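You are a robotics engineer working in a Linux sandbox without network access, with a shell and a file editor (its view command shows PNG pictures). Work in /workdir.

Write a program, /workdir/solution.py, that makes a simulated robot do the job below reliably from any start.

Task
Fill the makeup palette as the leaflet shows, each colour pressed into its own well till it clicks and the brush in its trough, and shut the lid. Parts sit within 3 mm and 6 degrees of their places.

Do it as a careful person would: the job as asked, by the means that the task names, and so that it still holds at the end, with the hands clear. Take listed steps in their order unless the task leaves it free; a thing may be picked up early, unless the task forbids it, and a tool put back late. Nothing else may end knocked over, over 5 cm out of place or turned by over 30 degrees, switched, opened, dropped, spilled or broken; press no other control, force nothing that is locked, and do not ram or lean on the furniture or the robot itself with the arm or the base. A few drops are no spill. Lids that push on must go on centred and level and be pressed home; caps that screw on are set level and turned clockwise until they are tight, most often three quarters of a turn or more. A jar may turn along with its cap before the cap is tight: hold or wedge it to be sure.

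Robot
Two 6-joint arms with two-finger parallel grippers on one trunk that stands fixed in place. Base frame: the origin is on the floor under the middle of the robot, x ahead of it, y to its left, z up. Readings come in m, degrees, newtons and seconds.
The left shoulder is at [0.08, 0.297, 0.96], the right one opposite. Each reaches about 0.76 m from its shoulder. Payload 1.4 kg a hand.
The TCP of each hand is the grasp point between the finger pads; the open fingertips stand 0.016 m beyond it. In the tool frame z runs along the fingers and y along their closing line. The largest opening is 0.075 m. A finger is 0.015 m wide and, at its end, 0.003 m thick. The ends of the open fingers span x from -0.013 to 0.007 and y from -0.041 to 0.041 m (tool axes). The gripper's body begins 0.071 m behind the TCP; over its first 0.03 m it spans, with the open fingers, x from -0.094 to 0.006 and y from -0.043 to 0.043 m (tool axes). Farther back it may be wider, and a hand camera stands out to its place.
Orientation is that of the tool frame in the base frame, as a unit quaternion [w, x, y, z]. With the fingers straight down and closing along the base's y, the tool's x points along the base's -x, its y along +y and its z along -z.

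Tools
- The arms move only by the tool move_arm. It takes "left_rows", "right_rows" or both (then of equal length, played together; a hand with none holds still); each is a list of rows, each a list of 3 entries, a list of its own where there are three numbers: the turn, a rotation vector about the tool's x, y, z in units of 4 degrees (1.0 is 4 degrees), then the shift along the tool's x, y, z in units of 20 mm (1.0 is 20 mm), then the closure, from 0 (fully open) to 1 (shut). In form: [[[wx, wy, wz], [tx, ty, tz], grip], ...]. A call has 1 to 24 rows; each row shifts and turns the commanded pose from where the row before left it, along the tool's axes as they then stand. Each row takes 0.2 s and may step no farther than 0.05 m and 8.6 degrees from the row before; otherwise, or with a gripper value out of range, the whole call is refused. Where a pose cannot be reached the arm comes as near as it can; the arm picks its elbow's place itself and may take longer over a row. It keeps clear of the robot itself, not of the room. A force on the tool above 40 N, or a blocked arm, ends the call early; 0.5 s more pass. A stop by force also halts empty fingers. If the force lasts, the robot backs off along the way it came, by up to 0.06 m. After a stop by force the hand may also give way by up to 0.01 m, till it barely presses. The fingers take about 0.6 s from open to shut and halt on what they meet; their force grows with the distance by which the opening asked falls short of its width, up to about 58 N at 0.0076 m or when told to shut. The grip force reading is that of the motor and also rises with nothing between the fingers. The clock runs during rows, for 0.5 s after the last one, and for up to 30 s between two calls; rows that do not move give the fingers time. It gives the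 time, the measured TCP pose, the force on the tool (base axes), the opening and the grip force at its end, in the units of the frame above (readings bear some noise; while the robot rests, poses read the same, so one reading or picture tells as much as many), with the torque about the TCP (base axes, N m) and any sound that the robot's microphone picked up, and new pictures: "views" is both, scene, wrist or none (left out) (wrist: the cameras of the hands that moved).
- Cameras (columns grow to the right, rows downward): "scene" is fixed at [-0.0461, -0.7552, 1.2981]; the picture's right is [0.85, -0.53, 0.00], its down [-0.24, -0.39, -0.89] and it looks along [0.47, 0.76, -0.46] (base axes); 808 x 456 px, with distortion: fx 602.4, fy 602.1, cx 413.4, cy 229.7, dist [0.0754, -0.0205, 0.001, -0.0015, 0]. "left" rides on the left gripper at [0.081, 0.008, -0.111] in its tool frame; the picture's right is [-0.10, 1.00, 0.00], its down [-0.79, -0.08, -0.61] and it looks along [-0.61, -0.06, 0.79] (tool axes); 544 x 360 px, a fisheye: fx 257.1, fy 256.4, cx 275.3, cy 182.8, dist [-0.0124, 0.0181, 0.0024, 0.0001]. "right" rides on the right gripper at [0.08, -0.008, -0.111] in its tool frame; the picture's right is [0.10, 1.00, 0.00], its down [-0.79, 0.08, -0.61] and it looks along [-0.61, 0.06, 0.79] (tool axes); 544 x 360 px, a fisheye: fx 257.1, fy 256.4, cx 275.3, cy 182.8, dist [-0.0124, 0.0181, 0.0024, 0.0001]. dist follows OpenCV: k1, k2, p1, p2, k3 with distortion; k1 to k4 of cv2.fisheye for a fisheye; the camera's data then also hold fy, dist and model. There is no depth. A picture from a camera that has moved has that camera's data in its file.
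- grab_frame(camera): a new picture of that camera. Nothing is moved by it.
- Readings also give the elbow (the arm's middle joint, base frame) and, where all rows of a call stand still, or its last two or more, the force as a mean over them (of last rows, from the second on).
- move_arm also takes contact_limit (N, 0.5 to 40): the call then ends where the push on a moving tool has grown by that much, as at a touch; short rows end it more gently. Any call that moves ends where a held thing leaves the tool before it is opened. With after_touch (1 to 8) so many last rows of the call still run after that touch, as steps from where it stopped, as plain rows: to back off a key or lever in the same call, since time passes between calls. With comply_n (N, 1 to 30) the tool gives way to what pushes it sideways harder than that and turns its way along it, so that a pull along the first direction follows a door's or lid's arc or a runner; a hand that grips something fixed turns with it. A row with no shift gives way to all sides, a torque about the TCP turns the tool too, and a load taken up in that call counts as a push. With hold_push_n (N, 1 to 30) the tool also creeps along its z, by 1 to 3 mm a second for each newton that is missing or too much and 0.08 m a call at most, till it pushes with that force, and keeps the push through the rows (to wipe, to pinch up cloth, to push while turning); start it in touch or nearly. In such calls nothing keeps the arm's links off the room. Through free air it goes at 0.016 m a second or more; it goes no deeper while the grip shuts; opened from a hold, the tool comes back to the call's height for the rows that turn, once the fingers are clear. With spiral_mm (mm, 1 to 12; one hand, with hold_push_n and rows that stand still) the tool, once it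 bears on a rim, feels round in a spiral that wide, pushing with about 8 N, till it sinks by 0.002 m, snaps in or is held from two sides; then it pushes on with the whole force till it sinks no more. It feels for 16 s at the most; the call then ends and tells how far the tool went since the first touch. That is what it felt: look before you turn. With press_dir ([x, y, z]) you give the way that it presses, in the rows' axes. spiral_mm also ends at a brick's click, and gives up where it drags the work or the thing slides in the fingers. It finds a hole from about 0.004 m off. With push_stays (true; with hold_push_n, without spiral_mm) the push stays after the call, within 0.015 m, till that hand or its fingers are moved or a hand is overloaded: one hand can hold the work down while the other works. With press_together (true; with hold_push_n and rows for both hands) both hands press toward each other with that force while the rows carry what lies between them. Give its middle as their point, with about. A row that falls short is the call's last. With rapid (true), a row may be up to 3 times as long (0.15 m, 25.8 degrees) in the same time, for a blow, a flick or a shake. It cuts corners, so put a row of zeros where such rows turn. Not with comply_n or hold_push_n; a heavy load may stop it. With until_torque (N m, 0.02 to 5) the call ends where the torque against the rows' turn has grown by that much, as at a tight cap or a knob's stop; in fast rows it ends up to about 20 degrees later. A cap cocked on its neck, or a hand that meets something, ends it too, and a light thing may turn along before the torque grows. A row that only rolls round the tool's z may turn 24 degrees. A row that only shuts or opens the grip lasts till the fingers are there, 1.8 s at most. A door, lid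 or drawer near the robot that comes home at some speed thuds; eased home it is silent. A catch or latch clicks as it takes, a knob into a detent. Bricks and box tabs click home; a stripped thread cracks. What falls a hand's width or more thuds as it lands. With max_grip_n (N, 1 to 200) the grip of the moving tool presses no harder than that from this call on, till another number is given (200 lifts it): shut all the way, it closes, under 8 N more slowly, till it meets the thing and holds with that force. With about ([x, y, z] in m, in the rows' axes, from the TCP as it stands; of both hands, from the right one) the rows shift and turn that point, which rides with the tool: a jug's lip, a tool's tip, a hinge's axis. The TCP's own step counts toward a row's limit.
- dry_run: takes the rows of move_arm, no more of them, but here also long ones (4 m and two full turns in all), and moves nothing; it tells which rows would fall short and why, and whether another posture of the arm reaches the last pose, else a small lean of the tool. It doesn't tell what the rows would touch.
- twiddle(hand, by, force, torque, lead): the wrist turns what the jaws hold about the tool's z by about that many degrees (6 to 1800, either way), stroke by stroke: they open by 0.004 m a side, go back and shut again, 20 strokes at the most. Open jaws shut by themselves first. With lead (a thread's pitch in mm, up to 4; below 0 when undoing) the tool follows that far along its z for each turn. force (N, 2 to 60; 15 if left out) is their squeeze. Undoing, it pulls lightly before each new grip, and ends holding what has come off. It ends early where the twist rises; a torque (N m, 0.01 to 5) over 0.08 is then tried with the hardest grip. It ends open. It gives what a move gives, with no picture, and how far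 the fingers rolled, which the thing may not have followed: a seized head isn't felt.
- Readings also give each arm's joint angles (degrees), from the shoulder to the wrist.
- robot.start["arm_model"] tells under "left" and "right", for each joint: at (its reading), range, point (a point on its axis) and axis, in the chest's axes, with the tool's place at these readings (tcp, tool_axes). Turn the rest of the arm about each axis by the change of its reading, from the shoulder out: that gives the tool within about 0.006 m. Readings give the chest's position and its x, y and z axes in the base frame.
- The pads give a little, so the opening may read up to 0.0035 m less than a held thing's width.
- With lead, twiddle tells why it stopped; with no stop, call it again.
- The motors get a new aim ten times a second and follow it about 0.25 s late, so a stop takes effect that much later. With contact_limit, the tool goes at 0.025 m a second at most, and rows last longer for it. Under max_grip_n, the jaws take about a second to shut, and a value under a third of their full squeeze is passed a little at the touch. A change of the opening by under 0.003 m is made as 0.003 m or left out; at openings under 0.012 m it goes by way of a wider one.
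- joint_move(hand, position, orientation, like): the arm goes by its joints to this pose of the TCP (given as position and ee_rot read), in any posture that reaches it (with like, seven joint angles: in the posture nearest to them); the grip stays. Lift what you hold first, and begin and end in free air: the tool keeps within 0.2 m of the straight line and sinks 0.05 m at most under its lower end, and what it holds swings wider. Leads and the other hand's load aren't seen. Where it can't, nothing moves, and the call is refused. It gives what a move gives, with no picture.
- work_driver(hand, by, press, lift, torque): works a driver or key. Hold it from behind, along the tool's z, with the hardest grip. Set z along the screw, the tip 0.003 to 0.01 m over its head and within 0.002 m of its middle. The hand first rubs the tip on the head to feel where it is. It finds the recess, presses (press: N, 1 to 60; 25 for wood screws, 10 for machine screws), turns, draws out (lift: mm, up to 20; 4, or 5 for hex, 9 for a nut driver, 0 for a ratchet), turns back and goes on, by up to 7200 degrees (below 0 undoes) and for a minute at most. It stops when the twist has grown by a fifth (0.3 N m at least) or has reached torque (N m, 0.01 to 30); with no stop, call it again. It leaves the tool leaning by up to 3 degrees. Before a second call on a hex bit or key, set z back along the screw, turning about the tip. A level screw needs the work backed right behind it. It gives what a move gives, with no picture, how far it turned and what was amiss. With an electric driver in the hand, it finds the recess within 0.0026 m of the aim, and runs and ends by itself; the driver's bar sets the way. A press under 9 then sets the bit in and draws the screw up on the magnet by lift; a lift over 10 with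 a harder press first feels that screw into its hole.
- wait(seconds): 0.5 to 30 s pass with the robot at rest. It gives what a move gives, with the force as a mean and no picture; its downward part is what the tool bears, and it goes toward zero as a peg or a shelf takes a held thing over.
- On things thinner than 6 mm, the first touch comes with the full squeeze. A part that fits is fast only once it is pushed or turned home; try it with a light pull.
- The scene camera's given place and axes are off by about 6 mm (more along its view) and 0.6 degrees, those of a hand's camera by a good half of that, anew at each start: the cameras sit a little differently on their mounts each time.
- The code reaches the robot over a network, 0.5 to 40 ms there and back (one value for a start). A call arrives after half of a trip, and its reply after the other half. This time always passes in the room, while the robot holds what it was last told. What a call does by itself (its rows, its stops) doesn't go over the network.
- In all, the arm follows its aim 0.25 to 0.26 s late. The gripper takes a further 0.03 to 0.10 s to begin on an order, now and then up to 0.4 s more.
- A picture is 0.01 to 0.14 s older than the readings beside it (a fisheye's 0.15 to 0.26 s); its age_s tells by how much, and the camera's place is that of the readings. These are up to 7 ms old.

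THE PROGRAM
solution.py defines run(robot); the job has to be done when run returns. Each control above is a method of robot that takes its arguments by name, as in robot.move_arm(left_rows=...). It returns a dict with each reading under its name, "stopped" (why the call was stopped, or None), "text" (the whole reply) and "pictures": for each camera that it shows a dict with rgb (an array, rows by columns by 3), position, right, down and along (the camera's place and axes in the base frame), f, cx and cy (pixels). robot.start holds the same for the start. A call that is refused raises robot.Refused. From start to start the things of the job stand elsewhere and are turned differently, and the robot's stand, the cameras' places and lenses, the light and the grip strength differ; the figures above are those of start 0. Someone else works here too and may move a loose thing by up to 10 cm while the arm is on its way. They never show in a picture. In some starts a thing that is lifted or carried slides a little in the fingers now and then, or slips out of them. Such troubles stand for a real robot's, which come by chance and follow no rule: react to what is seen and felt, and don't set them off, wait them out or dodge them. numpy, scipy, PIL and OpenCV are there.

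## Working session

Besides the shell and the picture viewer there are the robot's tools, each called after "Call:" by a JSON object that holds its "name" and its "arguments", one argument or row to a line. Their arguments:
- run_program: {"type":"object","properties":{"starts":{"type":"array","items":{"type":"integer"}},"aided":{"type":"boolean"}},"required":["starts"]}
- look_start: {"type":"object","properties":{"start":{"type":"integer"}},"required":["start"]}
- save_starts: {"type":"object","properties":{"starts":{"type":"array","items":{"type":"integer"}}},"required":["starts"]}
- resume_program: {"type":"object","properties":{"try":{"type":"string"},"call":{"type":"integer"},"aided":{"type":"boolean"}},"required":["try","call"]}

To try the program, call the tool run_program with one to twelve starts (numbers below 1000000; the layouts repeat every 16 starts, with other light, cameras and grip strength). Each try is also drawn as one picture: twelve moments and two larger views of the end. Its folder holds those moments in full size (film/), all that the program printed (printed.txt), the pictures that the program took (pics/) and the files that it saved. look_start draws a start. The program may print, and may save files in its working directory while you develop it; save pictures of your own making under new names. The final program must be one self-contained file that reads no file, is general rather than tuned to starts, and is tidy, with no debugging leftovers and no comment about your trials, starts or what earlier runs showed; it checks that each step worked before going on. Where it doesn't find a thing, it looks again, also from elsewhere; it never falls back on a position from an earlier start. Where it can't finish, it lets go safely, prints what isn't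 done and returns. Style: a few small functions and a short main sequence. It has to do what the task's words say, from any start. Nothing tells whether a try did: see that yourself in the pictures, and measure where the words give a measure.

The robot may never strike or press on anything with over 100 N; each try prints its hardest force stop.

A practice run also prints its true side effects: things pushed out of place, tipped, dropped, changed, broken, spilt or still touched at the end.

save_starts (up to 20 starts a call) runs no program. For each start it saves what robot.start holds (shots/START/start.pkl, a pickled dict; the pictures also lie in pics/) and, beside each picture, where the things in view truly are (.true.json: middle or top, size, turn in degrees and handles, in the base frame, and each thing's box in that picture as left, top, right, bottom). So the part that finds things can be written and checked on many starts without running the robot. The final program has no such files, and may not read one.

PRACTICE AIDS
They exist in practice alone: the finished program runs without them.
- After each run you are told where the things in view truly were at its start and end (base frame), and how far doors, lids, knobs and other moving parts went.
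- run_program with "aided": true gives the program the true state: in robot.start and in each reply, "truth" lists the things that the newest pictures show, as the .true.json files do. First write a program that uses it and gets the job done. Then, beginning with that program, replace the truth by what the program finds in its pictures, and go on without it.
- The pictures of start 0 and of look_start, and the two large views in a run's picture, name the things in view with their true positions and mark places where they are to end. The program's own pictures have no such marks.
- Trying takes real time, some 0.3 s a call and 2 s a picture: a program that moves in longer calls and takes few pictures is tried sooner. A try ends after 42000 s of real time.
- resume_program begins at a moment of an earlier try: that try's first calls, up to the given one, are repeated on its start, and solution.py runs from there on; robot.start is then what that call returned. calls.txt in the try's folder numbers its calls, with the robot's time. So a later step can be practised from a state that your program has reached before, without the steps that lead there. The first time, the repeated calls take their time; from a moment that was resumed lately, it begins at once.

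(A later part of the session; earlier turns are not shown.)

```bash
cd /workdir && cat src/g_plan.py src/h_see.py
```

```text
# ---------------------------------------------------------------- choosing grips
# A cost is near 0 for an easy pose, near 1 for an awkward one and infinite for one that can't be had.

TILTS = rad([-25, -20, -15, -5, 5, 12, 19, 26, 33, 39, 44, 48])
TURNS = {shape: spin(2, np.arange(n) * 2 * np.pi / n) for shape, n in (("square", 4), ("round", 16), ("brush", 2))}
GRIPS = {**TURNS, "square": spin(2, rad([way + askew for askew in (0, 22.5, 45, 67.5) for way in (0, 90, 180, 270)]))}
SPAN, ASKEW_SPAN = {"square": 0.048, "round": 0.048, "brush": 0.034}, 0.007
WAYS = [(1, 1), (1, -1), (-1, 1), (-1, -1)]
GRIP_HEIGHT, HOVER = 0.007, 0.05
PAD = np.array([0.0015, 0, 0.012])


def hold(tilt):
    """Tool pose for gripping a thing, in the thing's frame."""
    T = pointing(0, tilt) @ frame(p=-PAD)
    return shift(z=GRIP_HEIGHT - apply(T, [(x, 0, TIP[2]) for x in (-0.001, 0.007)])[:, 2].min()) @ T


HOLDS = np.array([hold(tilt) for tilt in TILTS])
TILT_COST = ((TILTS - rad(14)) / rad(40)) ** 2
STEEP_COST = ((TILTS - TILTS.clip(rad(-5), rad(35))) / rad(14)) ** 2


def backed(T, distance=HOVER):
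    """The pose drawn up and back along the fingers."""
    return frame(p=distance * unit(2 * UP - T[..., :3, 2])) @ T


def tipped(shape, way, back=1.0, lean=1.0):
    """A thing over its well, drawn back from one corner and leaning so that this corner dips in first."""
    corner, slope = np.r_[np.multiply(way, CORNER[shape]), 0], lean * rad(np.multiply(way, SLOPE[shape]))
    return frame(turn([-slope[1], slope[0], 0]), corner - back * BACK[shape] * np.r_[way, 0]) @ frame(p=-corner)


CORNER = {"square": (0.014, 0.014), "round": (0.0106, 0.0106), "brush": (0.055, 0.0065)}
SLOPE = {"square": (14, 14), "round": (14, 14), "brush": (3.5, 24)}
BACK = {"square": 0.006, "round": 0.006, "brush": 0.005}


def margins(scene, side, poses, opening, boxes, touched=()):
    """Angle left to the joints' ends and distance left to the boxes. Only the fingers may meet the table and touched."""
    q = scene.calibration.joints(side, poses)
    room, distance = joint_room(q), np.full(q.shape[:-1], -1.0)
    able = room > rad(3)
    centres, radii = arm_spheres(side, inverse(side, poses[able]), opening)
    finger = np.arange(len(radii)) < 2 * len(FINGER)
    free = np.minimum(clearance(centres[:, finger], radii[finger], boxes) + 0.003,
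                      clearance(centres[:, ~finger], radii[~finger], [TABLE_TOP, *boxes, *touched]))
    near = centres[:, :2 * len(FINGER) + len(HAND), 0].min(1) < 0.25
    free[near] = np.minimum(free[near], clearance(*arm_spheres(side, q[able][near], opening), ROBOT_BASE) - 0.005)
    distance[able] = free
    return room, distance


def strain(*arguments):
    """Cost of tool poses; takes what margins takes."""
    room, free = margins(*arguments)
    return np.where(free > 0.006, np.maximum(1 - room / rad(22), 0) ** 2 * 1.5 + np.maximum(1 - free / 0.025, 0) ** 2, np.inf)


def worst(scene, side, stages, *surroundings):
    """Cost of moves, each given by a few poses that it passes; stages holds one stack of poses for each."""
    stages = np.broadcast_arrays(*stages)
    cost = np.zeros(stages[0].shape[:-2])
    for poses in stages:
        left = np.isfinite(cost)
        if left.any():
            cost[left] = np.maximum(cost[left], strain(scene, side, poses[left], *surroundings))
    return cost


def grip_costs(scene, thing, pose, palette, askew=False):
    """Cost of taking or leaving a thing at a pose, by side, turn and tilt. A grip askew is only good for putting it by."""
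    G, squarely = pose @ GRIPS[thing.shape][:, None] @ HOLDS, len(TURNS[thing.shape])
    cost = np.full((len(SIDES),) + G.shape[:2], np.inf)
    for i, side in enumerate(SIDES):
        boxes = scene.obstacles(side, palette, thing)
        cost[i, :squarely] = worst(scene, side, [G[:squarely], backed(G[:squarely])], SPAN[thing.shape], boxes)
        if askew:
            cost[i, squarely:] = 1 + worst(scene, side, [G[squarely:], backed(G[squarely:])],
                                           SPAN[thing.shape] + ASKEW_SPAN, boxes)
    return cost + TILT_COST


def taking_cost(scene, thing, palette):
    cost = grip_costs(scene, thing, thing.pose, palette).min()
    return cost if cost < 1.5 else grip_costs(scene, thing, thing.pose, palette, True).min()


def well_costs(scene, side, k, palette, holds=HOLDS):
    """Cost of setting a thing into well k, by turn, hold and leading corner."""
    shape, around = SHAPES[k], (0.04, scene.furniture(side) + [lid_box(palette, scene.lid)], [palette_box(palette)])
    W = well_frame(palette, k) @ TURNS[shape][:, None]
    level = worst(scene, side, [shift(z=-0.005) @ W @ holds, backed(W @ holds, HOVER - 0.012)], *around)
    cost, able = np.full(level.shape + (len(WAYS),), np.inf), np.isfinite(level)
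    for i, way in enumerate(WAYS):
        push = W[..., :3, :3] @ unit(np.r_[way, 0.0])
        leaning = (shift(z=-0.003) @ W @ tipped(shape, way) @ holds)[able]
        outward = push @ unit(W[0, 0, :3, 3] - SHOULDER[side]) + np.zeros_like(level)
        cost[able, i] = np.maximum(level[able], strain(scene, side, leaning, *around)) + 0.3 * outward[able].clip(0)
        if shape == "brush":
            cost[(push @ palette[:3, 1] > 0)[:, 0], :, i] = np.inf
    return cost


def setting_costs(scene, k, palette):
    return TILT_COST + STEEP_COST + [well_costs(scene, side, k, palette).min(-1) for side in SIDES]


def match(shape, taking, leaving):
    """Cost, side, turn at the start, turn at the end and tilt of the best carry. Only a pan may be left turned."""
    cost = taking[:, :, None] + leaving[:, None, :len(TURNS[shape])]
    if shape == "brush":
        cost[:, [0, 1], [1, 0]] = np.inf
    side, *rest = np.unravel_index(cost.argmin(), cost.shape)
    return cost.min(), SIDES[side], *rest


# ---------------------------------------------------------------- putting things by

def free_spots(scene, thing, palettes):
    """Poses on the table that leave the fingers room beside the other things and the palette at any of its poses."""
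    boxes = [thing_box(other) for other in scene.loose(thing)] + [leaflet_box(scene.leaflet), *ROBOT_BASE]
    boxes += [box(P, (-0.12, -0.072, 0), (0.12, 0.13, 0.02)) for P in palettes]
    yaws = {"square": (-30, 0, 30), "round": (0,), "brush": range(0, 360, 30)}[thing.shape]
    spots = np.array([lying(x, y, rad(yaw)) for x in np.arange(0.24, 0.66, 0.025)
                      for y in np.arange(-0.45, 0.45, 0.025) for yaw in yaws])
    S = thing_spheres(thing.shape)
    spots = spots[clearance(apply(spots, S[:, :3]), S[:, 3], boxes) > 0.03]
    return [T for T in spots if scene.inland(apply(T, S[:, :3])) > 0.005]


def plan_relay(scene, k, palettes, rng):
    """Cost, spot and carry for putting thing k by, so that it can go into its well at the palette's last pose."""
    thing, best = scene.things[k], (np.inf, None, None)
    taking, setting = grip_costs(scene, thing, thing.pose, palettes[0], True), setting_costs(scene, k, palettes[-1])
    spots = free_spots(scene, thing, palettes) if np.isfinite(taking.min()) else []
    for i in rng.permutation(len(spots))[:120]:
        there = grip_costs(scene, thing, spots[i], palettes[0])
        carry = match(thing.shape, taking, there)
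        cost = carry[0] + 0.5 * gap(spots[i], thing.pose)
        if cost < best[0]:
            there = there if len(palettes) == 1 else grip_costs(scene, thing, spots[i], palettes[-1])
            cost += min(match(thing.shape, there, setting)[0], HOPELESS + min(there.min(), 2))
            best = min(best, (cost, spots[i], carry), key=lambda plan: plan[0])
    return best


HOPELESS = 6


# ---------------------------------------------------------------- shutting the lid

LID_ARC = rad([100, 80, 55, 30, 8])
LID_SPOT = np.array([0, 0.136, 0.013])


def stances(side, point):
    """Tool axes from which to work at a point, and their cost."""
    yaw, tilt = rad(list(itertools.product(range(-90, 91, 30), (-15, 0, 12, 22, 32, 40, 46)))).T
    toward = np.arctan2(*(point - SHOULDER[side])[1::-1])
    return pointing(toward + yaw, tilt), ((tilt - rad(12)) / rad(40)) ** 2 + 0.1 * yaw ** 2


def tip_at(point, axes):
    return frame(p=point) @ axes @ frame(p=-TIP)


def plan_press(scene, side, point, near=None):
    """Cost and pose for pressing hard on a point with shut fingers."""
    axes, cost = stances(side, point)
    G = tip_at(point, axes)
    cost += worst(scene, side, [G, backed(G, 0.03)], 0, scene.furniture(side) + [lid_box(scene.palette, scene.lid)] *
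                  int(scene.lid > 0.5), [palette_box(scene.palette)])
    for force in (15, 32):
        q = scene.calibration.joints(side, G)
        q += give(side, q, -force * UP)
        cost[(joint_room(q) < rad(1)) | (clearance(*arm_spheres(side, q, 0), ROBOT_BASE) < 0.01)] += 3
    if near is not None:
        cost += 0.3 * np.linalg.norm(G[:, :3, :3] - near[:3, :3], axis=(1, 2))
    return cost.min(), G[cost.argmin()]


def plan_closing(scene, palette):
    """Cost, side, first pose and point on the lid for hooking shut fingers over the lid and drawing it down."""
    best, lid = (np.inf,), lid_frame(palette, scene.lid)
    slim = box(lid, (-0.12, 0, 0), (0.12, LID_LENGTH, 0.012))
    spots = LID_SPOT + np.array([(x, 0, 0) for x in (-0.103, 0, 0.103)])[:, None, None]
    behind = np.array([(0, 0, z) for z in (0.018, 0.028, 0.04)])[:, None]
    for side in SIDES:
        axes, cost = stances(side, palette[:3, 3])
        first = tip_at(apply(lid, spots + behind), axes)
        cost = 0.5 * cost + 3 * behind[..., 2] + 0.5 * worst(
            scene, side, [first, backed(first, 0.02), backed(first, 0.04)], 0, scene.furniture(side) + [slim])
        along = np.zeros(cost.shape)
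        for angle in LID_ARC[LID_ARC < scene.lid]:
            left, lids = np.isfinite(cost + along), [lid_box(palette, max(angle - ahead, 0)) for ahead in (0, 0.25)]
            poses = tip_at(apply(lid_frame(palette, angle), spots + 0 * behind), axes)[left]
            along[left] = np.maximum(along[left], strain(scene, side, poses, 0, scene.furniture(side), lids))
        i = np.unravel_index((cost + along).argmin(), cost.shape)
        best = min(best, ((cost + along)[i], side, first[i], spots[i[0], 0, 0]), key=lambda plan: plan[0])
    return best


# ---------------------------------------------------------------- moving the palette

def handles(scene):
    """Frames, on the palette, of the ribs that can be pinched: between empty wells, and beside the trough."""
    empty = [np.array(WELLS[k]) for k in range(12) if not scene.things[k].seated]
    pairs = [(a, b) for a, b in itertools.permutations(empty, 2) if np.linalg.norm(a - b) < 0.05]
    pairs += [pair for y in (-0.03, 0.02) for pair in itertools.permutations(np.array([[0.093, y], [0.139, y]]))]
    return np.array([lying(*(a + b) / 2, np.arctan2(*(b - a)[::-1]) + np.pi / 2, WELL_FLOOR - GRIP_HEIGHT)
                     for a, b in pairs])


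def sweep(start, goal):
    return [blend(start, goal, f) for f in np.linspace(0, 1, 7)]


def in_the_way(scene, palettes):
    """Wells of the loose things that the palette would come near."""
    def room(thing, poses):
        S = thing_spheres(thing.shape)
        return clearance(apply(thing.pose, S[:, :3])[None], S[:, 3], [palette_box(P) for P in poses])[0]
    return [k for k, thing in enumerate(scene.things)
            if not thing.seated and room(thing, palettes[1:]) < min(0.02, room(thing, palettes[:1]) - 0.003)]


def outlook(scene, palette, cleared, limit):
    """Cost of all the steps left with the palette at this pose, the next one counting most; given up at limit."""
    todo = [k for k, thing in enumerate(scene.things) if not thing.seated]
    total, later = 0, 0.5 if len(todo) > LAST_STEPS else 1.5
    for k in todo:
        thing, weight = scene.things[k], 3 if k == todo[0] else later
        if total < limit and (k == todo[0] or k in (3, 4, 8, 11, 12)):
            total += weight * min(setting_costs(scene, k, palette).min(), HOPELESS)
        if total < limit and k not in cleared:
            total += (3 if k == todo[0] else 0.5) * min(taking_cost(scene, thing, palette), HOPELESS)
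    if total < limit:
        total += later * min(plan_closing(scene, palette)[0], HOPELESS)
    return total


LAST_STEPS = 5


def worth_dragging(scene, k):
    """Whether step k is hard with the palette where it is; near the end, while there are still ribs to take, any step."""
    thing, late = scene.things[k], len(WELLS) - k <= LAST_STEPS
    costs = [setting_costs(scene, j, scene.palette).min() for j in range(k, len(WELLS) if late else k + 1)]
    costs += [taking_cost(scene, thing, scene.palette) - 1]
    return max(costs + ([plan_closing(scene, scene.palette)[0]] if late else [])) > 1.1


def plan_drag(scene, rng):
    """Palette poses, side and hold of the drag that helps most, with the things to clear first; None if none helps."""
    start, ribs = scene.palette, handles(scene)[:, None] @ HOLDS[3:]
    rib_cost = TILT_COST[3:] + 4 * np.linalg.norm(ribs[..., :2, 3], axis=-1)

    def around(side, palette):
        return 0.043, scene.furniture(side) + [lid_box(palette, scene.lid)], [palette_box(palette)]
    first = [worst(scene, side, [start @ ribs, backed(start @ ribs)], *around(side, start)) for side in SIDES]
    taking = [np.inf if thing.seated else taking_cost(scene, thing, start) for thing in scene.things]
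    best, plan, centre = outlook(scene, start, (), np.inf) - 1, None, start
    for n in range(DRAG_TRIES):
        scale = 1 if n < 0.7 * DRAG_TRIES else 0.25
        dx, dy, yaw = rng.normal(0, scale, 3) * [0.08, 0.11, 0.7] * rng.uniform(0.4, 1)
        goal = shift(dx, dy) @ (start if scale == 1 else centre) @ spin(2, yaw)
        palettes = sweep(start, goal)
        if not stands_clear(scene, palettes):
            continue
        cleared = in_the_way(scene, palettes)
        cost = sum(0.7 + 0.5 * taking[k] for k in cleared) + 2 * gap(start, goal) + 0.3 * abs(between(start, goal)[5])
        if cost >= best:
            continue
        pulls = np.array(first)
        for i, side in enumerate(SIDES):
            for P in palettes[::-2][:3]:
                left = np.isfinite(pulls[i])
                pulls[i][left] = np.maximum(pulls[i][left], strain(scene, side, P @ ribs[left], *around(side, P)))
        pulls += rib_cost
        cost += 0.5 * pulls.min()
        cost += outlook(scene, goal, cleared, best - cost)
        if cost < best:
            side, *rib = np.unravel_index(pulls.argmin(), pulls.shape)
            best, plan, centre = cost, (palettes, SIDES[side], ribs[tuple(rib)], cleared), goal
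    return plan


DRAG_TRIES = 500


def stands_clear(scene, palettes):
    """Whether the palette ends on the table and, with its lid, comes no nearer to the leaflet than is safe."""
    rim = beads((-0.12, 0, 0, 0.01), (0.12, 0, 0, 0.01), 5)

    def room(P):
        rails = [P @ shift(y=-0.072)] + [lid_frame(P, scene.lid) @ shift(y=r) for r in (0, 0.08, LID_LENGTH)]
        return clearance(apply(np.array(rails), rim[:, :3]), rim[:, 3], [leaflet_box(scene.leaflet), *ROBOT_BASE]).min()
    return scene.inland(apply(palettes[-1], box_corners(*PALETTE_HALF, 0, 0))) > -0.02 and \
        min(room(P) for P in palettes[1:]) >= min(0.03, room(palettes[0]))


# ---------------------------------------------------------------- finding the palette

class Map:
    """A view redrawn as the level plane at height z: rows run along x, columns along y."""

    def __init__(self, view, z, step, mask, low=(0.12, -0.56), high=(0.86, 0.56)):
        x, y = np.meshgrid(np.arange(low[0], high[0], step), np.arange(low[1], high[1], step), indexing="ij")
        self.points, self.step = np.stack([x, y, np.full_like(x, z)], -1), step
        uv = view.project(self.points)
        self.valid = within(mask, uv) & (unit(self.points - view.eye)[..., 2] < -0.25)
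        self.rgb = sample(view.rgb, uv)

    def local(self, radius, yaw):
        """Coordinates, in a frame turned by yaw, of the cells of a kernel."""
        n = int(radius / self.step) + 1
        x, y = np.mgrid[-n:n + 1, -n:n + 1] * self.step
        return x * np.cos(yaw) + y * np.sin(yaw), y * np.cos(yaw) - x * np.sin(yaw)


def correlate(image, kernel):
    return cv2.filter2D(image.astype(np.float32), -1, kernel.astype(np.float32), borderType=cv2.BORDER_CONSTANT)


def see_fingers(view, calibration):
    fit = Fit(view, view.grey, view.lens, lambda eye, reach: finger_edges(view.opening), view.tool,
              [0.004] * 3 + [0.006] * 3, (12, 8, 5, 3, 2))
    if fit.quality > 0.6:
        calibration.see_fingers(fit)
    view.place(calibration)


PALETTE_FITS = {"close": ([0.003] * 3 + [0.008, 0.008, 0.015], (5, 3, 2)),
                "level": ([0.015, 0.015, 0.003, 0.008, 0.008, 0.06], (16, 12, 8, 5, 3, 3, 2)),
                "wide": ([0.02] * 3 + [0.06] * 3, (16, 12, 8, 5, 3, 3, 2))}


def fit_palette(view, start, empty, mask, kind):
    fit = Fit(view, view.grey, mask, lambda eye, reach: palette_edges(eye, empty, reach <= 5), start, *PALETTE_FITS[kind])
    fit.good = fit.quality > 0.62 and fit.matched.sum() > 60
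    return fit


def palette_mask(view, scene, arm):
    """The pixels in which the palette can show."""
    boxes = lid_bars(scene.palette, scene.lid)[:3] + ROBOT_BASE[:1]
    if arm.load:
        hx, hy = np.add(HALF[arm.load.shape], 0.003)
        boxes.append(box(view.tool @ arm.held, (-hx, -hy, -0.002), (hx, hy, HEIGHT + 0.002)))
    return view.clear_of(boxes)


def check_palette(view, scene, arm):
    """Whether the view shows the palette about where it is thought to be; it refines the calibration if so."""
    mask = palette_mask(view, scene, arm)
    fit = max((fit_palette(view, scene.palette, scene.empty, mask, kind) for kind in ("close", "level")),
              key=lambda fit: fit.quality)
    for spread in (0, 0.006)[:2 * fit.good]:
        scene.calibration.palette_moved(scene.palette, spread)
        if scene.calibration.see_palette(fit):
            view.place(scene.calibration)
            return True
    return False


def need_palette(view, scene, arm):
    scene.palette_lost = not check_palette(view, scene, arm)
    if scene.palette_lost:
        raise Trouble("the palette has moved")


def search_palette(view, empty):
    """The best fit of the palette to the darkest patch of its size."""
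    top = Map(view, TABLE + PALETTE_TOP, 0.004, view.open)
    grey = top.rgb.mean(2)
    dark = np.clip((0.5 - grey / np.percentile(view.grey[view.open], 75)) * 8, -1, 1) * top.valid
    found = []
    for yaw in rad(np.arange(0, 180, 6)):
        x, y = top.local(0.17, yaw)
        outside = np.maximum(np.abs(x) - PALETTE_HALF[0], np.abs(y) - PALETTE_HALF[1])
        score = correlate(dark, (outside < 0) - 1.5 * ((outside >= 0) & (outside < 0.02)))
        found.append((score.max(), *top.points.reshape(-1, 3)[score.argmax(), :2], yaw))
    _, x, y, yaw = max(found)
    fits = [fit_palette(view, lying(x, y, yaw + flip), empty, view.open, kind)
            for flip in (0, np.pi) for kind in ("level", "wide")]
    return max(fits, key=lambda fit: fit.matched.sum())


def locate_palette(views, calibration, empty):
    """Find the palette anywhere, and let each view of it refine the calibration."""
    fits = sorted((search_palette(view, empty) for view in views), key=lambda fit: -fit.matched.sum() * fit.quality)
    if not fits[0].good:
        return False
    calibration.palette_moved(fits[0].pose, 0.1)
    for fit in fits:
        if not (fit.good and calibration.see_palette(fit)):
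            fit.view.place(calibration)
            fit = fit_palette(fit.view, calibration.palette(), empty, fit.view.open, "wide")
            if fit.good:
                calibration.see_palette(fit)
    for view in views:
        view.place(calibration)
    return True
```

```bash
cd /workdir && cat src/i_leaflet.py src/j_things.py src/k_travel.py
```

```text
# ---------------------------------------------------------------- reading the leaflet

# The palettes printed on it, each as middle and two half sides; the last is the view from above.
PRINTS = np.array([[(x, y), (0.0376, -0.0044), (0.0034, 0.0204)] for x, y in
                   ((-0.1526, 0.023), (-0.0524, 0.023), (0.0478, 0.023), (0.148, 0.023), (-0.1546, -0.1104))] +
                  [[(x, -0.076), (0.042, -0.0052), (0.004, 0.0236)] for x in (-0.0506, 0.0494)] +
                  [[(0.15, -0.082), (0.0454, 0), (0, 0.0272)]])


def printed(points):
    """Points given in half sides of a palette, on each of the printed ones."""
    P = np.insert(np.asarray(points, float), 0, 1, axis=-1) @ PRINTS
    return np.insert(P, 2, 0, axis=-1)


PRINT_EDGES = np.array([np.vstack([edge(a, b, np.cross(b - a, UP), 8) for a, b in zip(P, np.roll(P, -1, 0))])
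                        for P in printed([(-1, -1), (1, -1), (1, 1), (-1, 1)])])
PRINTED_WELLS = printed(np.divide(WELLS[:12], PALETTE_HALF))[-1]


def print_contrast(view, poses):
    """How much darker than the paper around them the printed palettes are, for each pose of the leaflet."""
    points = printed([(-0.6, 0), (0, 0), (0.6, 0), (-1.25, 0), (1.25, 0), (-0.5, -1.55), (0.5, -1.55), (0, 1.7)])
    uv = view.project(apply(poses, points.reshape(-1, 3))).reshape(len(poses), len(PRINTS), -1, 2)
    grey = sample(cv2.GaussianBlur(view.grey, (0, 0), 2), uv)
    contrast = 1 - grey[..., :3].max(-1) / (np.sort(grey[..., 3:])[..., :2].mean(-1) + 5)
    return (contrast.clip(-0.1, 0.3) * within(view.open, uv).all(-1)).sum(1)


def fit_leaflet(view, start, prints, spread, reaches):
    return Fit(view, view.grey, view.open, lambda eye, reach: prints.reshape(-1, 9), start, spread, reaches)


def locate_leaflet(views):
    poses = np.array([standing(x, y, rad(yaw)) for x in np.arange(0.4, 0.8, 0.016)
                      for y in np.arange(-0.4, 0.45, 0.02) for yaw in range(-114, -65, 8)])
    start = poses[sum(print_contrast(view, poses) for view in views).argmax()]
    fits = [fit_leaflet(view, start, PRINT_EDGES, [0.015] * 3 + [0.02, 0.06, 0.04], (12, 8, 5, 3, 2)) for view in views]
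    fits = [fit for fit in fits if fit.quality > 0.6 and fit.matched.sum() > 50]
    if fits:
        places = [(*apply(fit.pose, LEAFLET_FOOT).mean(0)[:2], heading(fit.pose)) for fit in fits]
        return standing(*np.median(places, 0))


def read_leaflet(view, leaflet):
    """Size in pixels and colours of the pans in the view from above; size 0 if they can't all be seen."""
    whole = fit_leaflet(view, leaflet, PRINT_EDGES, [0.01] * 3 + [0.02, 0.04, 0.03], (12, 8, 5, 3))
    fit = fit_leaflet(view, whole.pose, PRINT_EDGES[-1], [0.002] * 3 + [0.005] * 3, (3, 2))
    uv = view.project(apply(fit.pose, PRINTED_WELLS[:, None] + circle(0.0016, 0, 6)[:, :3]))
    if fit.matched.sum() < 22 or not within(view.open, uv).all():
        return 0, None
    size = np.linalg.norm(uv[:, :3] - uv[:, 3:], axis=-1).min() * HALF["square"][0] / 0.0042
    paper = sample(view.rgb, view.project(apply(fit.pose, printed([(-0.5, -1.5), (0.5, -1.5)])[-1]))).mean(0)
    return size, sample(view.rgb, uv).mean(1) / paper
# ---------------------------------------------------------------- finding the pans and the brush

YAWS = {"square": rad(np.arange(0, 90, 10)), "round": np.zeros(1), "brush": rad(np.arange(0, 360, 4))}
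LEVEL, RESTING = [0.005, 0.005, 0.0015, 0.015, 0.015, 0.15], [0.004, 0.004, 0.0002, 0.004, 0.004, 0.1]


def table_mask(view, scene):
    palette = box(scene.palette, (-0.122, -0.074, 0), (0.122, 0.078, PALETTE_TOP))
    seated = [thing_box(Thing(thing.shape, scene.palette @ seat(k), None)) for k, thing in enumerate(scene.things) if thing.seated]
    return view.clear_of([palette, leaflet_box(scene.leaflet), ROBOT_BASE[0], *seated, *lid_bars(scene.palette, scene.lid)])


def contrast_between(a, b):
    """Difference of two colours, in which a change of hue counts more than shade does."""
    d = np.log((a + 10) / (b + 10))
    return np.linalg.norm(d - 0.6 * d.mean(-1, keepdims=True), axis=-1)


def peaks(top, score, least, count):
    score = cv2.GaussianBlur(score.astype(np.float32), (0, 0), 0.8) * top.valid
    found = (score > least) & (score == cv2.dilate(score, np.ones((13, 13))))
    return top.points[found][np.argsort(-score[found])][:count]


def blobs(view, mask, *area):
    """Where pans may lie, ringed by edges and calm within; and where the brush's small dark tip may be."""
    top = Map(view, TABLE + 0.011, 0.002, mask, *area)
    top.valid &= np.linalg.norm(top.points - view.eye, axis=-1) < 0.68
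    log = np.log(top.rgb + 10)
    light, slopes, ring = log.mean(2), np.gradient(log, axis=(0, 1)), 0
    for way in circle(1 / top.step, 0, 8)[:4, :2]:
        step = np.linalg.norm(np.tensordot(unit(way), slopes, 1), axis=-1).clip(0, 0.25) ** 0.5 * top.valid
        for side in (way, -way):
            calm, *rim = (np.roll(step, np.round(r * side).astype(int), (0, 1)) for r in (0.006, 0.013, 0.015, 0.017, 0.019))
            ring += (np.max(rim, 0) - calm) / 8
    wide, narrow = (cv2.GaussianBlur(light, (0, 0), width / top.step) for width in (0.012, 0.003))
    return peaks(top, ring, 0.04, 20), peaks(top, wide - narrow, 0.08, 30)


def pan_score(view, mask, shape, poses):
    """How well the picture's edges run along those of a pan, for poses that are turned alike."""
    eye = apply(inv(poses[0]), view.eye)
    edges = thing_edges(shape, eye)
    rise = np.where(facing(edges, eye), np.minimum(np.abs(edges[:, 2] - PAN_RIM / 2) / -0.008, 0), 0.7)
    across = 0.0014 * (edges[:, 6:] + np.outer(rise, UP))
    inner, outer = (view.project(apply(poses, edges[:, :3] + d)) for d in (-across, across))
    seen = within(mask, inner) & within(mask, outer)
    step = np.sqrt(np.minimum(contrast_between(sample(view.rgb, inner), sample(view.rgb, outer)), 0.5))
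    return (step * seen).sum(1) / np.maximum(seen.sum(1), 0.7 * len(edges))


def brush_score(view, mask, poses):
    """How well the picture shows a pale handle, a copper ferrule and a dark tip, for each pose."""
    def colours(points):
        uv = view.project(apply(poses, points))
        return np.where(within(mask, uv)[..., None], np.log(sample(view.rgb, uv) + 5), np.nan)
    across = [(0, HEIGHT)] + [(y, z) for y in (-0.0095, 0.0095) for z in (0, HEIGHT)]
    handle = colours([(x, y, z) for x in np.linspace(-0.047, 0.014, 5) for y, z in across]).reshape(-1, 5, 5, 3)
    light = handle.mean(-1)
    ridge = np.nan_to_num(light[..., 0] - np.maximum(light[..., 1:3].min(-1), light[..., 3:].min(-1)))
    ferrule, tip, *beside = np.swapaxes(colours([(0.028, 0, 0.009), (0.044, 0, 0.008), (0.044, 0.019, 0.004),
                                                 (0.044, -0.019, 0.004), (0.076, 0, 0.004)]), 0, 1)
    dark = np.fmin.reduce(np.mean(beside, -1)) - tip.mean(-1)
    red = (ferrule - np.fmax.reduce(handle[:, :, 0], 1)) @ [1, 0, -1]
    parts = np.nan_to_num([ridge.clip(-0.2, 0.3).mean(1) * 3, dark.clip(0, 0.8), red.clip(0, 0.4) * 1.5])
    return np.cbrt(parts.clip(0).prod(0))


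def score_of(view, mask, shape, poses):
    return brush_score(view, mask, poses) if shape == "brush" else pan_score(view, mask, shape, poses)


def scan(view, mask, shape, point):
    """Score and pose with which a thing fits a blob best. The brush's blob is its dark end."""
    steps = np.arange(-0.009, 0.01, 0.003)
    shifts = frame(p=[(point[0] + x, point[1] + y, TABLE) for x in steps for y in steps])
    poses = spin(2, YAWS[shape])[:, None] @ shift(-0.043 * (shape == "brush"))
    poses = (shifts @ poses).reshape(1 if shape == "brush" else len(poses), -1, 4, 4)
    scores = np.array([score_of(view, mask, shape, turned) for turned in poses])
    return scores.max(), poses.reshape(-1, 4, 4)[scores.argmax()]


def fit_thing(view, mask, shape, start, spread=LEVEL, reaches=(4, 3, 2)):
    return Fit(view, view.rgb, mask, lambda eye, reach: thing_edges(shape, eye), start, spread, reaches)


def refit(view, mask, shape, pose, spread, radius):
    """The best of the fits begun around a pose, or None if it is poor."""
    steps = np.arange(-radius, radius + 0.001, 0.004)
    fit = max((fit_thing(view, mask, shape, shift(x, y) @ pose, spread) for x in steps for y in steps),
              key=lambda fit: fit.merit * min(fit.seen.mean(), 0.6))
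    return fit.pose if fit.quality > 0.6 and fit.seen.mean() > 0.3 else None


def identify(view, mask, point, shapes):
    """The thing at a blob, with its colour against the table's and a weight for how well it is seen; or None."""
    def colour(points):
        uv = view.project(apply(fit.pose, points))
        seen = within(mask, uv)
        return np.median(sample(view.rgb, uv[seen]) + 3, 0) if seen.mean() > 0.25 else np.full(3, np.nan)
    best, found = 0.2, None
    for shape in shapes:
        score, pose = scan(view, mask, shape, point)
        if score > 0.24:
            fit = fit_thing(view, mask, shape, pose)
            merit = fit.quality * (score if shape == "brush" else score_of(view, mask, shape, fit.pose[None])[0])
            tone = 100 * colour(circle(0.006, HEIGHT, 8)[:, :3]) / colour(circle(HALF[shape][0] + 0.022, 0, 24)[:, :3])
            if merit > best and fit.quality > 0.62 and fit.seen.mean() > 0.6 and np.isfinite(tone).all():
                best, found = merit, Thing(shape, levelled(fit.pose), tone)
                found.range = np.linalg.norm(view.eye - fit.pose[:3, 3])
                found.weight = (fit.quality - 0.55) * fit.seen.mean() ** 2 / max(found.range, 0.3) ** 2 / 4
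    return found


def sightings(view, scene, *area):
    mask, found = table_mask(view, scene), []
    for points, shapes in zip(blobs(view, mask, *area), (("square", "round"), ("brush",))):
        for point in points:
            if all(np.linalg.norm(point - thing.pose[:3, 3]) > 0.028 for thing in found):
                found += filter(None, [identify(view, mask, point, shapes)])
    return found


def merge(sighted):
    """One thing for each group of sightings at the same place, the surest first."""
    sighted, things = sorted(sighted, key=lambda thing: -thing.weight), []
    while sighted:
        group = [thing for thing in sighted if gap(thing.pose, sighted[0].pose) < 0.028]
        sighted = [thing for thing in sighted if thing not in group]
        shape = max(HALF, key=lambda shape: sum(thing.weight for thing in group if thing.shape == shape))
        group = [thing for thing in group if thing.shape == shape]
        weights = [thing.weight for thing in group]
        x, y = np.average([thing.pose[:2, 3] for thing in group], 0, weights)
        things.append(Thing(shape, lying(x, y, heading(group[0].pose)), np.median([thing.colour for thing in group], 0)))
        things[-1].weight = sum(weights)
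    return sorted(things, key=lambda thing: -thing.weight)


def assign(things, printed_colours):
    """The things in the order of their wells, or None if some are missing."""
    pans = [thing for thing in things if thing.shape != "brush" and thing.weight > 0.3]
    brushes = [thing for thing in things if thing.shape == "brush" and thing.weight > 0.3]
    if len(pans) < 12 or not brushes:
        return None
    seen = np.array([thing.colour for thing in pans])
    doubt = [[0.3 * (thing.shape != shape) + 0.1 / thing.weight for thing in pans] for shape in SHAPES[:12]]
    chosen = np.arange(12)
    for _ in range(4):
        wanted = (printed_colours - printed_colours.mean(0)) / printed_colours.std(0) * seen[chosen].std(0)
        wanted = np.maximum(wanted + seen[chosen].mean(0), 5)
        miss = contrast_between(wanted[:, None], seen)
        wells, chosen = linear_sum_assignment(miss + doubt)
    if miss[wells, chosen].max() < 0.4:
        return [Thing(shape, pans[i].pose, pans[i].colour) for shape, i in zip(SHAPES, chosen)] + brushes[:1]


def notice(view, scene, *area):
    """Move the loose things to where the view shows them; gives those that it shows."""
    things, seen = scene.loose(), sightings(view, scene, *area)
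    cost = np.ones((len(things), len(seen)))
    for (i, thing), (j, other) in itertools.product(enumerate(things), enumerate(seen)):
        way = gap(thing.pose, other.pose)
        if (thing.shape == "brush") == (other.shape == "brush") and (way < 0.03 or thing.lost or way < 0.13):
            cost[i, j] = contrast_between(thing.colour, other.colour) + 0.15 * (thing.shape != other.shape) + \
                (way > 0.03) * (0.1 + 0.04 / other.weight)
    pairs = [(things[i], seen[j]) for i, j in zip(*linear_sum_assignment(cost.clip(0, 0.45))) if cost[i, j] < 0.4]
    for thing, other in pairs:
        if other.shape == thing.shape and (other.range < 0.35 or thing.lost or gap(thing.pose, other.pose) > 0.03):
            thing.move_to(other.pose)
    return [thing for thing, other in pairs if other.shape == thing.shape]


def around(pose, radius):
    return pose[:2, 3] - radius, pose[:2, 3] + radius


def check_load(view, arm):
    """Learn from the view how the load sits between the fingers, if it is about where it should be."""
    spread = [0.0015, 0.0005, 0.001, 0.01, 0.015, 0.01]
    fit = fit_thing(view, view.open, arm.load.shape, view.tool @ arm.held, spread, (4, 3, 2))
    if fit.quality > 0.7:
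        arm.held = inv(view.tool) @ fit.pose
    return fit.quality


# ---------------------------------------------------------------- getting about

def headroom(scene, arm, q):
    """Angle left to the joints' ends, and distance of arm and load from all else, in each posture."""
    poses, boxes = forward(arm.side, q), scene.obstacles(arm.side, scene.palette) + [TABLE_TOP]
    room, free = margins(scene, arm.side, poses, arm.opening, boxes)
    if arm.load:
        S = thing_spheres(arm.load.shape)
        free = np.minimum(free, clearance(apply(poses @ arm.held, S[:, :3]), S[:, 3], boxes) + 0.005)
    return room, free


def leg_costs(scene, arm, starts, ends, least):
    """Cost of moving the joints straight from each start to its end, coming no nearer to anything than least."""
    counts = (np.abs(ends - starts) @ [0.5, 0.45, 0.35, 0.25, 0.25, 0.12] / 0.02).astype(int) + 1
    leg = np.repeat(np.arange(len(counts)), counts)
    part = np.concatenate([(np.arange(n) + 0.5) / n for n in counts])[:, None]
    room, free = headroom(scene, arm, starts[leg] * (1 - part) + ends[leg] * part)
    return np.bincount(leg, 1 + 8 * np.clip(1 - free / 0.03, 0, 1.5) ** 2 + (room < rad(7)) + BARRED * (free < least)), counts


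BARRED = 1000


def route(scene, arm, goal):
    """Joint angles of the stations on a clear way to the goal."""
    ends = inverse(arm.side, np.array([arm.pose, goal]))
    least = min(0.006, headroom(scene, arm, ends)[1].min() - 0.002)
    cost, length = leg_costs(scene, arm, ends[:1], ends[1:], least)
    if cost < length + 5:
        return ends
    stations = [PARKED[arm.side]]
    for T in (arm.pose, goal):
        inward = unit((SHOULDER[arm.side] - T[:3, 3]) * [1, 1, 0])
        stations += [frame(p=h * (UP + k * inward)) @ T for h in (0.025, 0.06, 0.12, 0.18) for k in (0, 0.7)]
        stations += [backed(T, 0.04), T @ shift(z=-0.06)]
    stations = inverse(arm.side, np.array(stations))
    for count in (14, 60):
        more = np.vstack([stations, ends.mean(0) + scene.rng.normal(0, 0.3, (count, 6)) * [1, 1, 1, 1, 0.3, 1]])
        nodes = np.vstack([ends, more[headroom(scene, arm, more)[1] > max(least, 0)]])
        a, b = np.triu_indices(len(nodes), 1)
        costs = np.zeros((len(nodes),) * 2)
        costs[a, b] = leg_costs(scene, arm, nodes[a], nodes[b], least)[0] + 3
        total, previous = dijkstra(costs, directed=False, indices=1, return_predecessors=True)
        if total[0] < BARRED:
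            way = [0]
            while way[-1] != 1:
                way.append(previous[way[-1]])
            return nodes[way]
    raise Trouble("no clear way")


def travel(scene, arm, goal):
    stations, poses = route(scene, arm, goal), []
    for a, b in zip(stations, stations[1:]):
        d = between(*forward(arm.side, np.array([a, b])))
        count = int(max(np.linalg.norm(d[:3]) / 0.03, np.linalg.norm(d[3:]) / rad(7), np.abs(b - a).max() / rad(7))) + 1
        poses += list(forward(arm.side, a + np.r_[np.arange(1, count + 1) - 0.3, count][:, None] / count * (b - a)))
    arm.follow(poses)


def park(scene, arm):
    if np.linalg.norm(between(arm.pose, PARKED[arm.side]) * [1, 1, 1, 0.1, 0.1, 0.1]) > 0.03:
        travel(scene, arm, PARKED[arm.side])


def take_arm(scene, side):
    """The arm of this side, with the other one out of its way."""
    park(scene, scene.arms[SIDES[side == "left"]])
    return scene.arms[side]


# ---------------------------------------------------------------- looking about

SURVEY = ((0.25, 0.27, 0, -6), (0.44, 0.27, 0, 12), (0.44, 0.25, -50, 15), (0.42, 0.08, -25, 12), (0.26, 0.06, -20, -3))


def look(scene, arm):
    view = arm.look()
    if arm.opening > 0.02:
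        see_fingers(view, scene.calibration)
    return view


def tour(scene):
    """Views of the whole table from high above it."""
    views = []
    for side, mirror in zip(SIDES, (1, -1)):
        arm = take_arm(scene, side)
        arm.grip(MAX_OPENING)
        for x, y, yaw, tilt in SURVEY:
            x, y = (x, y) + scene.rng.uniform(-0.01, 0.01, 2)
            travel(scene, arm, shift(x, mirror * y, 0.98) @ pointing(rad(mirror * yaw), rad(tilt)))
            views.append(look(scene, arm))
    return views


def look_at(scene, points, weights=1, nearest=0.27):
    """A view from a place, picked from many at random, that shows the points as well as may be."""
    best, screens = (-np.inf,), lid_bars(scene.palette, scene.lid) + [leaflet_box(scene.leaflet), palette_box(scene.palette)]
    for side, arm in scene.arms.items():
        places = points[scene.rng.integers(len(points), size=300)] * [1, 1, 0] + \
            scene.rng.uniform((-0.22, -0.15, 0.86), (0.08, 0.15, 1.0), (300, 3))
        toward = np.arctan2(*(places - SHOULDER[side]).T[1::-1])
        poses = frame(p=places) @ pointing(toward + scene.rng.uniform(-1.4, 1.4, 300), scene.rng.uniform(-0.3, 0.8, 300))
        room = cv2.erode(np.pad(arm.outlook.open[1:-1, 1:-1], 1).astype(np.uint8), np.ones((21, 21))) > 0
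        costs = strain(scene, side, poses, MAX_OPENING, scene.obstacles(side, scene.palette))
        for T, cost in zip(poses[costs < 0.3], costs[costs < 0.3]):
            eye = (T @ scene.calibration.mount(side))[:3, 3]
            shown = within(room, arm.outlook.project(apply(arm.outlook.tool @ inv(T), points)))
            shown &= ~blocked(eye, points - eye, screens, 0.93)
            score = np.sum(weights * shown / np.maximum(np.linalg.norm(points - eye, axis=1), nearest))
            best = max(best, (score * (1 - cost) * scene.rng.uniform(0.9, 1), side, T), key=lambda plan: plan[0])
    if best[0] <= 0:
        raise Trouble("no place to look from")
    arm = take_arm(scene, best[1])
    arm.grip(MAX_OPENING)
    travel(scene, arm, best[2])
    view = look(scene, arm)
    check_palette(view, scene, arm)
    return view


def patch(pose, radius):
    """Points of the table around a pose."""
    return apply(levelled(pose), np.vstack([circle(r, HEIGHT, 8)[:, :3] for r in (radius / 2, radius)]))


def unseen(scene, views):
    """Points of the table near the palette, weighted by how poorly the views have shown them."""
    points = patch(scene.palette, 0)[0] + [(x, y, 0) for x, y in itertools.product(np.arange(-0.39, 0.4, 0.025), repeat=2)]
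    points = points[(points[:, 0] > 0.19) & (points[:, 0] < 0.76) & (np.abs(points[:, 1]) < 0.46)]
    rims = (points[:, None] + circle(0.016, 0, 4)[:, :3])
    shown = sum(within(table_mask(view, scene), view.project(rims)).all(1) /
                np.linalg.norm(points - view.eye, axis=1) ** 2 for view in views)
    free = clearance(points[:, None], np.zeros(1), [palette_box(scene.palette), leaflet_box(scene.leaflet)]) > 0.015
    free &= apply(inv(scene.leaflet), points)[:, 2] > 0
    return points[free], np.exp(-shown[free] / 4)


def find_palette(scene):
    for _ in range(3):
        views = tour(scene)
        if locate_palette(views, scene.calibration, scene.empty):
            scene.palette_lost = False
            return views
    raise Trouble("palette not found")


def find_colours(scene, views):
    """The colour for each well, read from the leaflet."""
    for _ in range(3):
        scene.leaflet = locate_leaflet(views)
        if scene.leaflet is None:
            views += tour(scene)
            continue
        size, colours = max((read_leaflet(view, scene.leaflet) for view in views), key=lambda reading: reading[0])
        if size > 3.5:
            return colours
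        views.append(look_at(scene, apply(scene.leaflet, PRINT_EDGES[-1][:, :3]) + 0.02 * scene.leaflet[:3, 2]))
    raise Trouble("leaflet not read")


def find_things(scene, views, colours):
    """Look closer, and from other sides, till there is a thing for each well."""
    sighted = [thing for view in views for thing in sightings(view, scene)]
    for more in range(12):
        things = merge(sighted)
        found = assign([thing for thing in things if thing.weight > (0.8 if more < 6 else 0.3)], colours)
        if found:
            return found
        points, weights = unseen(scene, views)
        for thing in things:
            weights[np.linalg.norm(points - thing.pose[:3, 3], axis=1) < 0.03] += thing.weight * (thing.weight < 0.8) * 3
        views.append(look_at(scene, points[weights > 0.2], weights[weights > 0.2]))
        sighted += sightings(views[-1], scene)
    raise Trouble("pans or brush not found")


def survey(scene):
    for arm in scene.arms.values():
        arm.slide(PARKED[arm.side], 0.04)
    views = find_palette(scene)
    scene.things = find_things(scene, views, find_colours(scene, views))
    scene.map_ground()


def find_again(scene, thing):
    for radius in (0.08, 0.12, 0.12, 0.2, 0.2):
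        if thing in notice(look_at(scene, patch(thing.pose, radius)), scene):
            return
    if not any([thing in notice(view, scene) for view in tour(scene)]):
        raise Trouble("a thing is not to be found")
```

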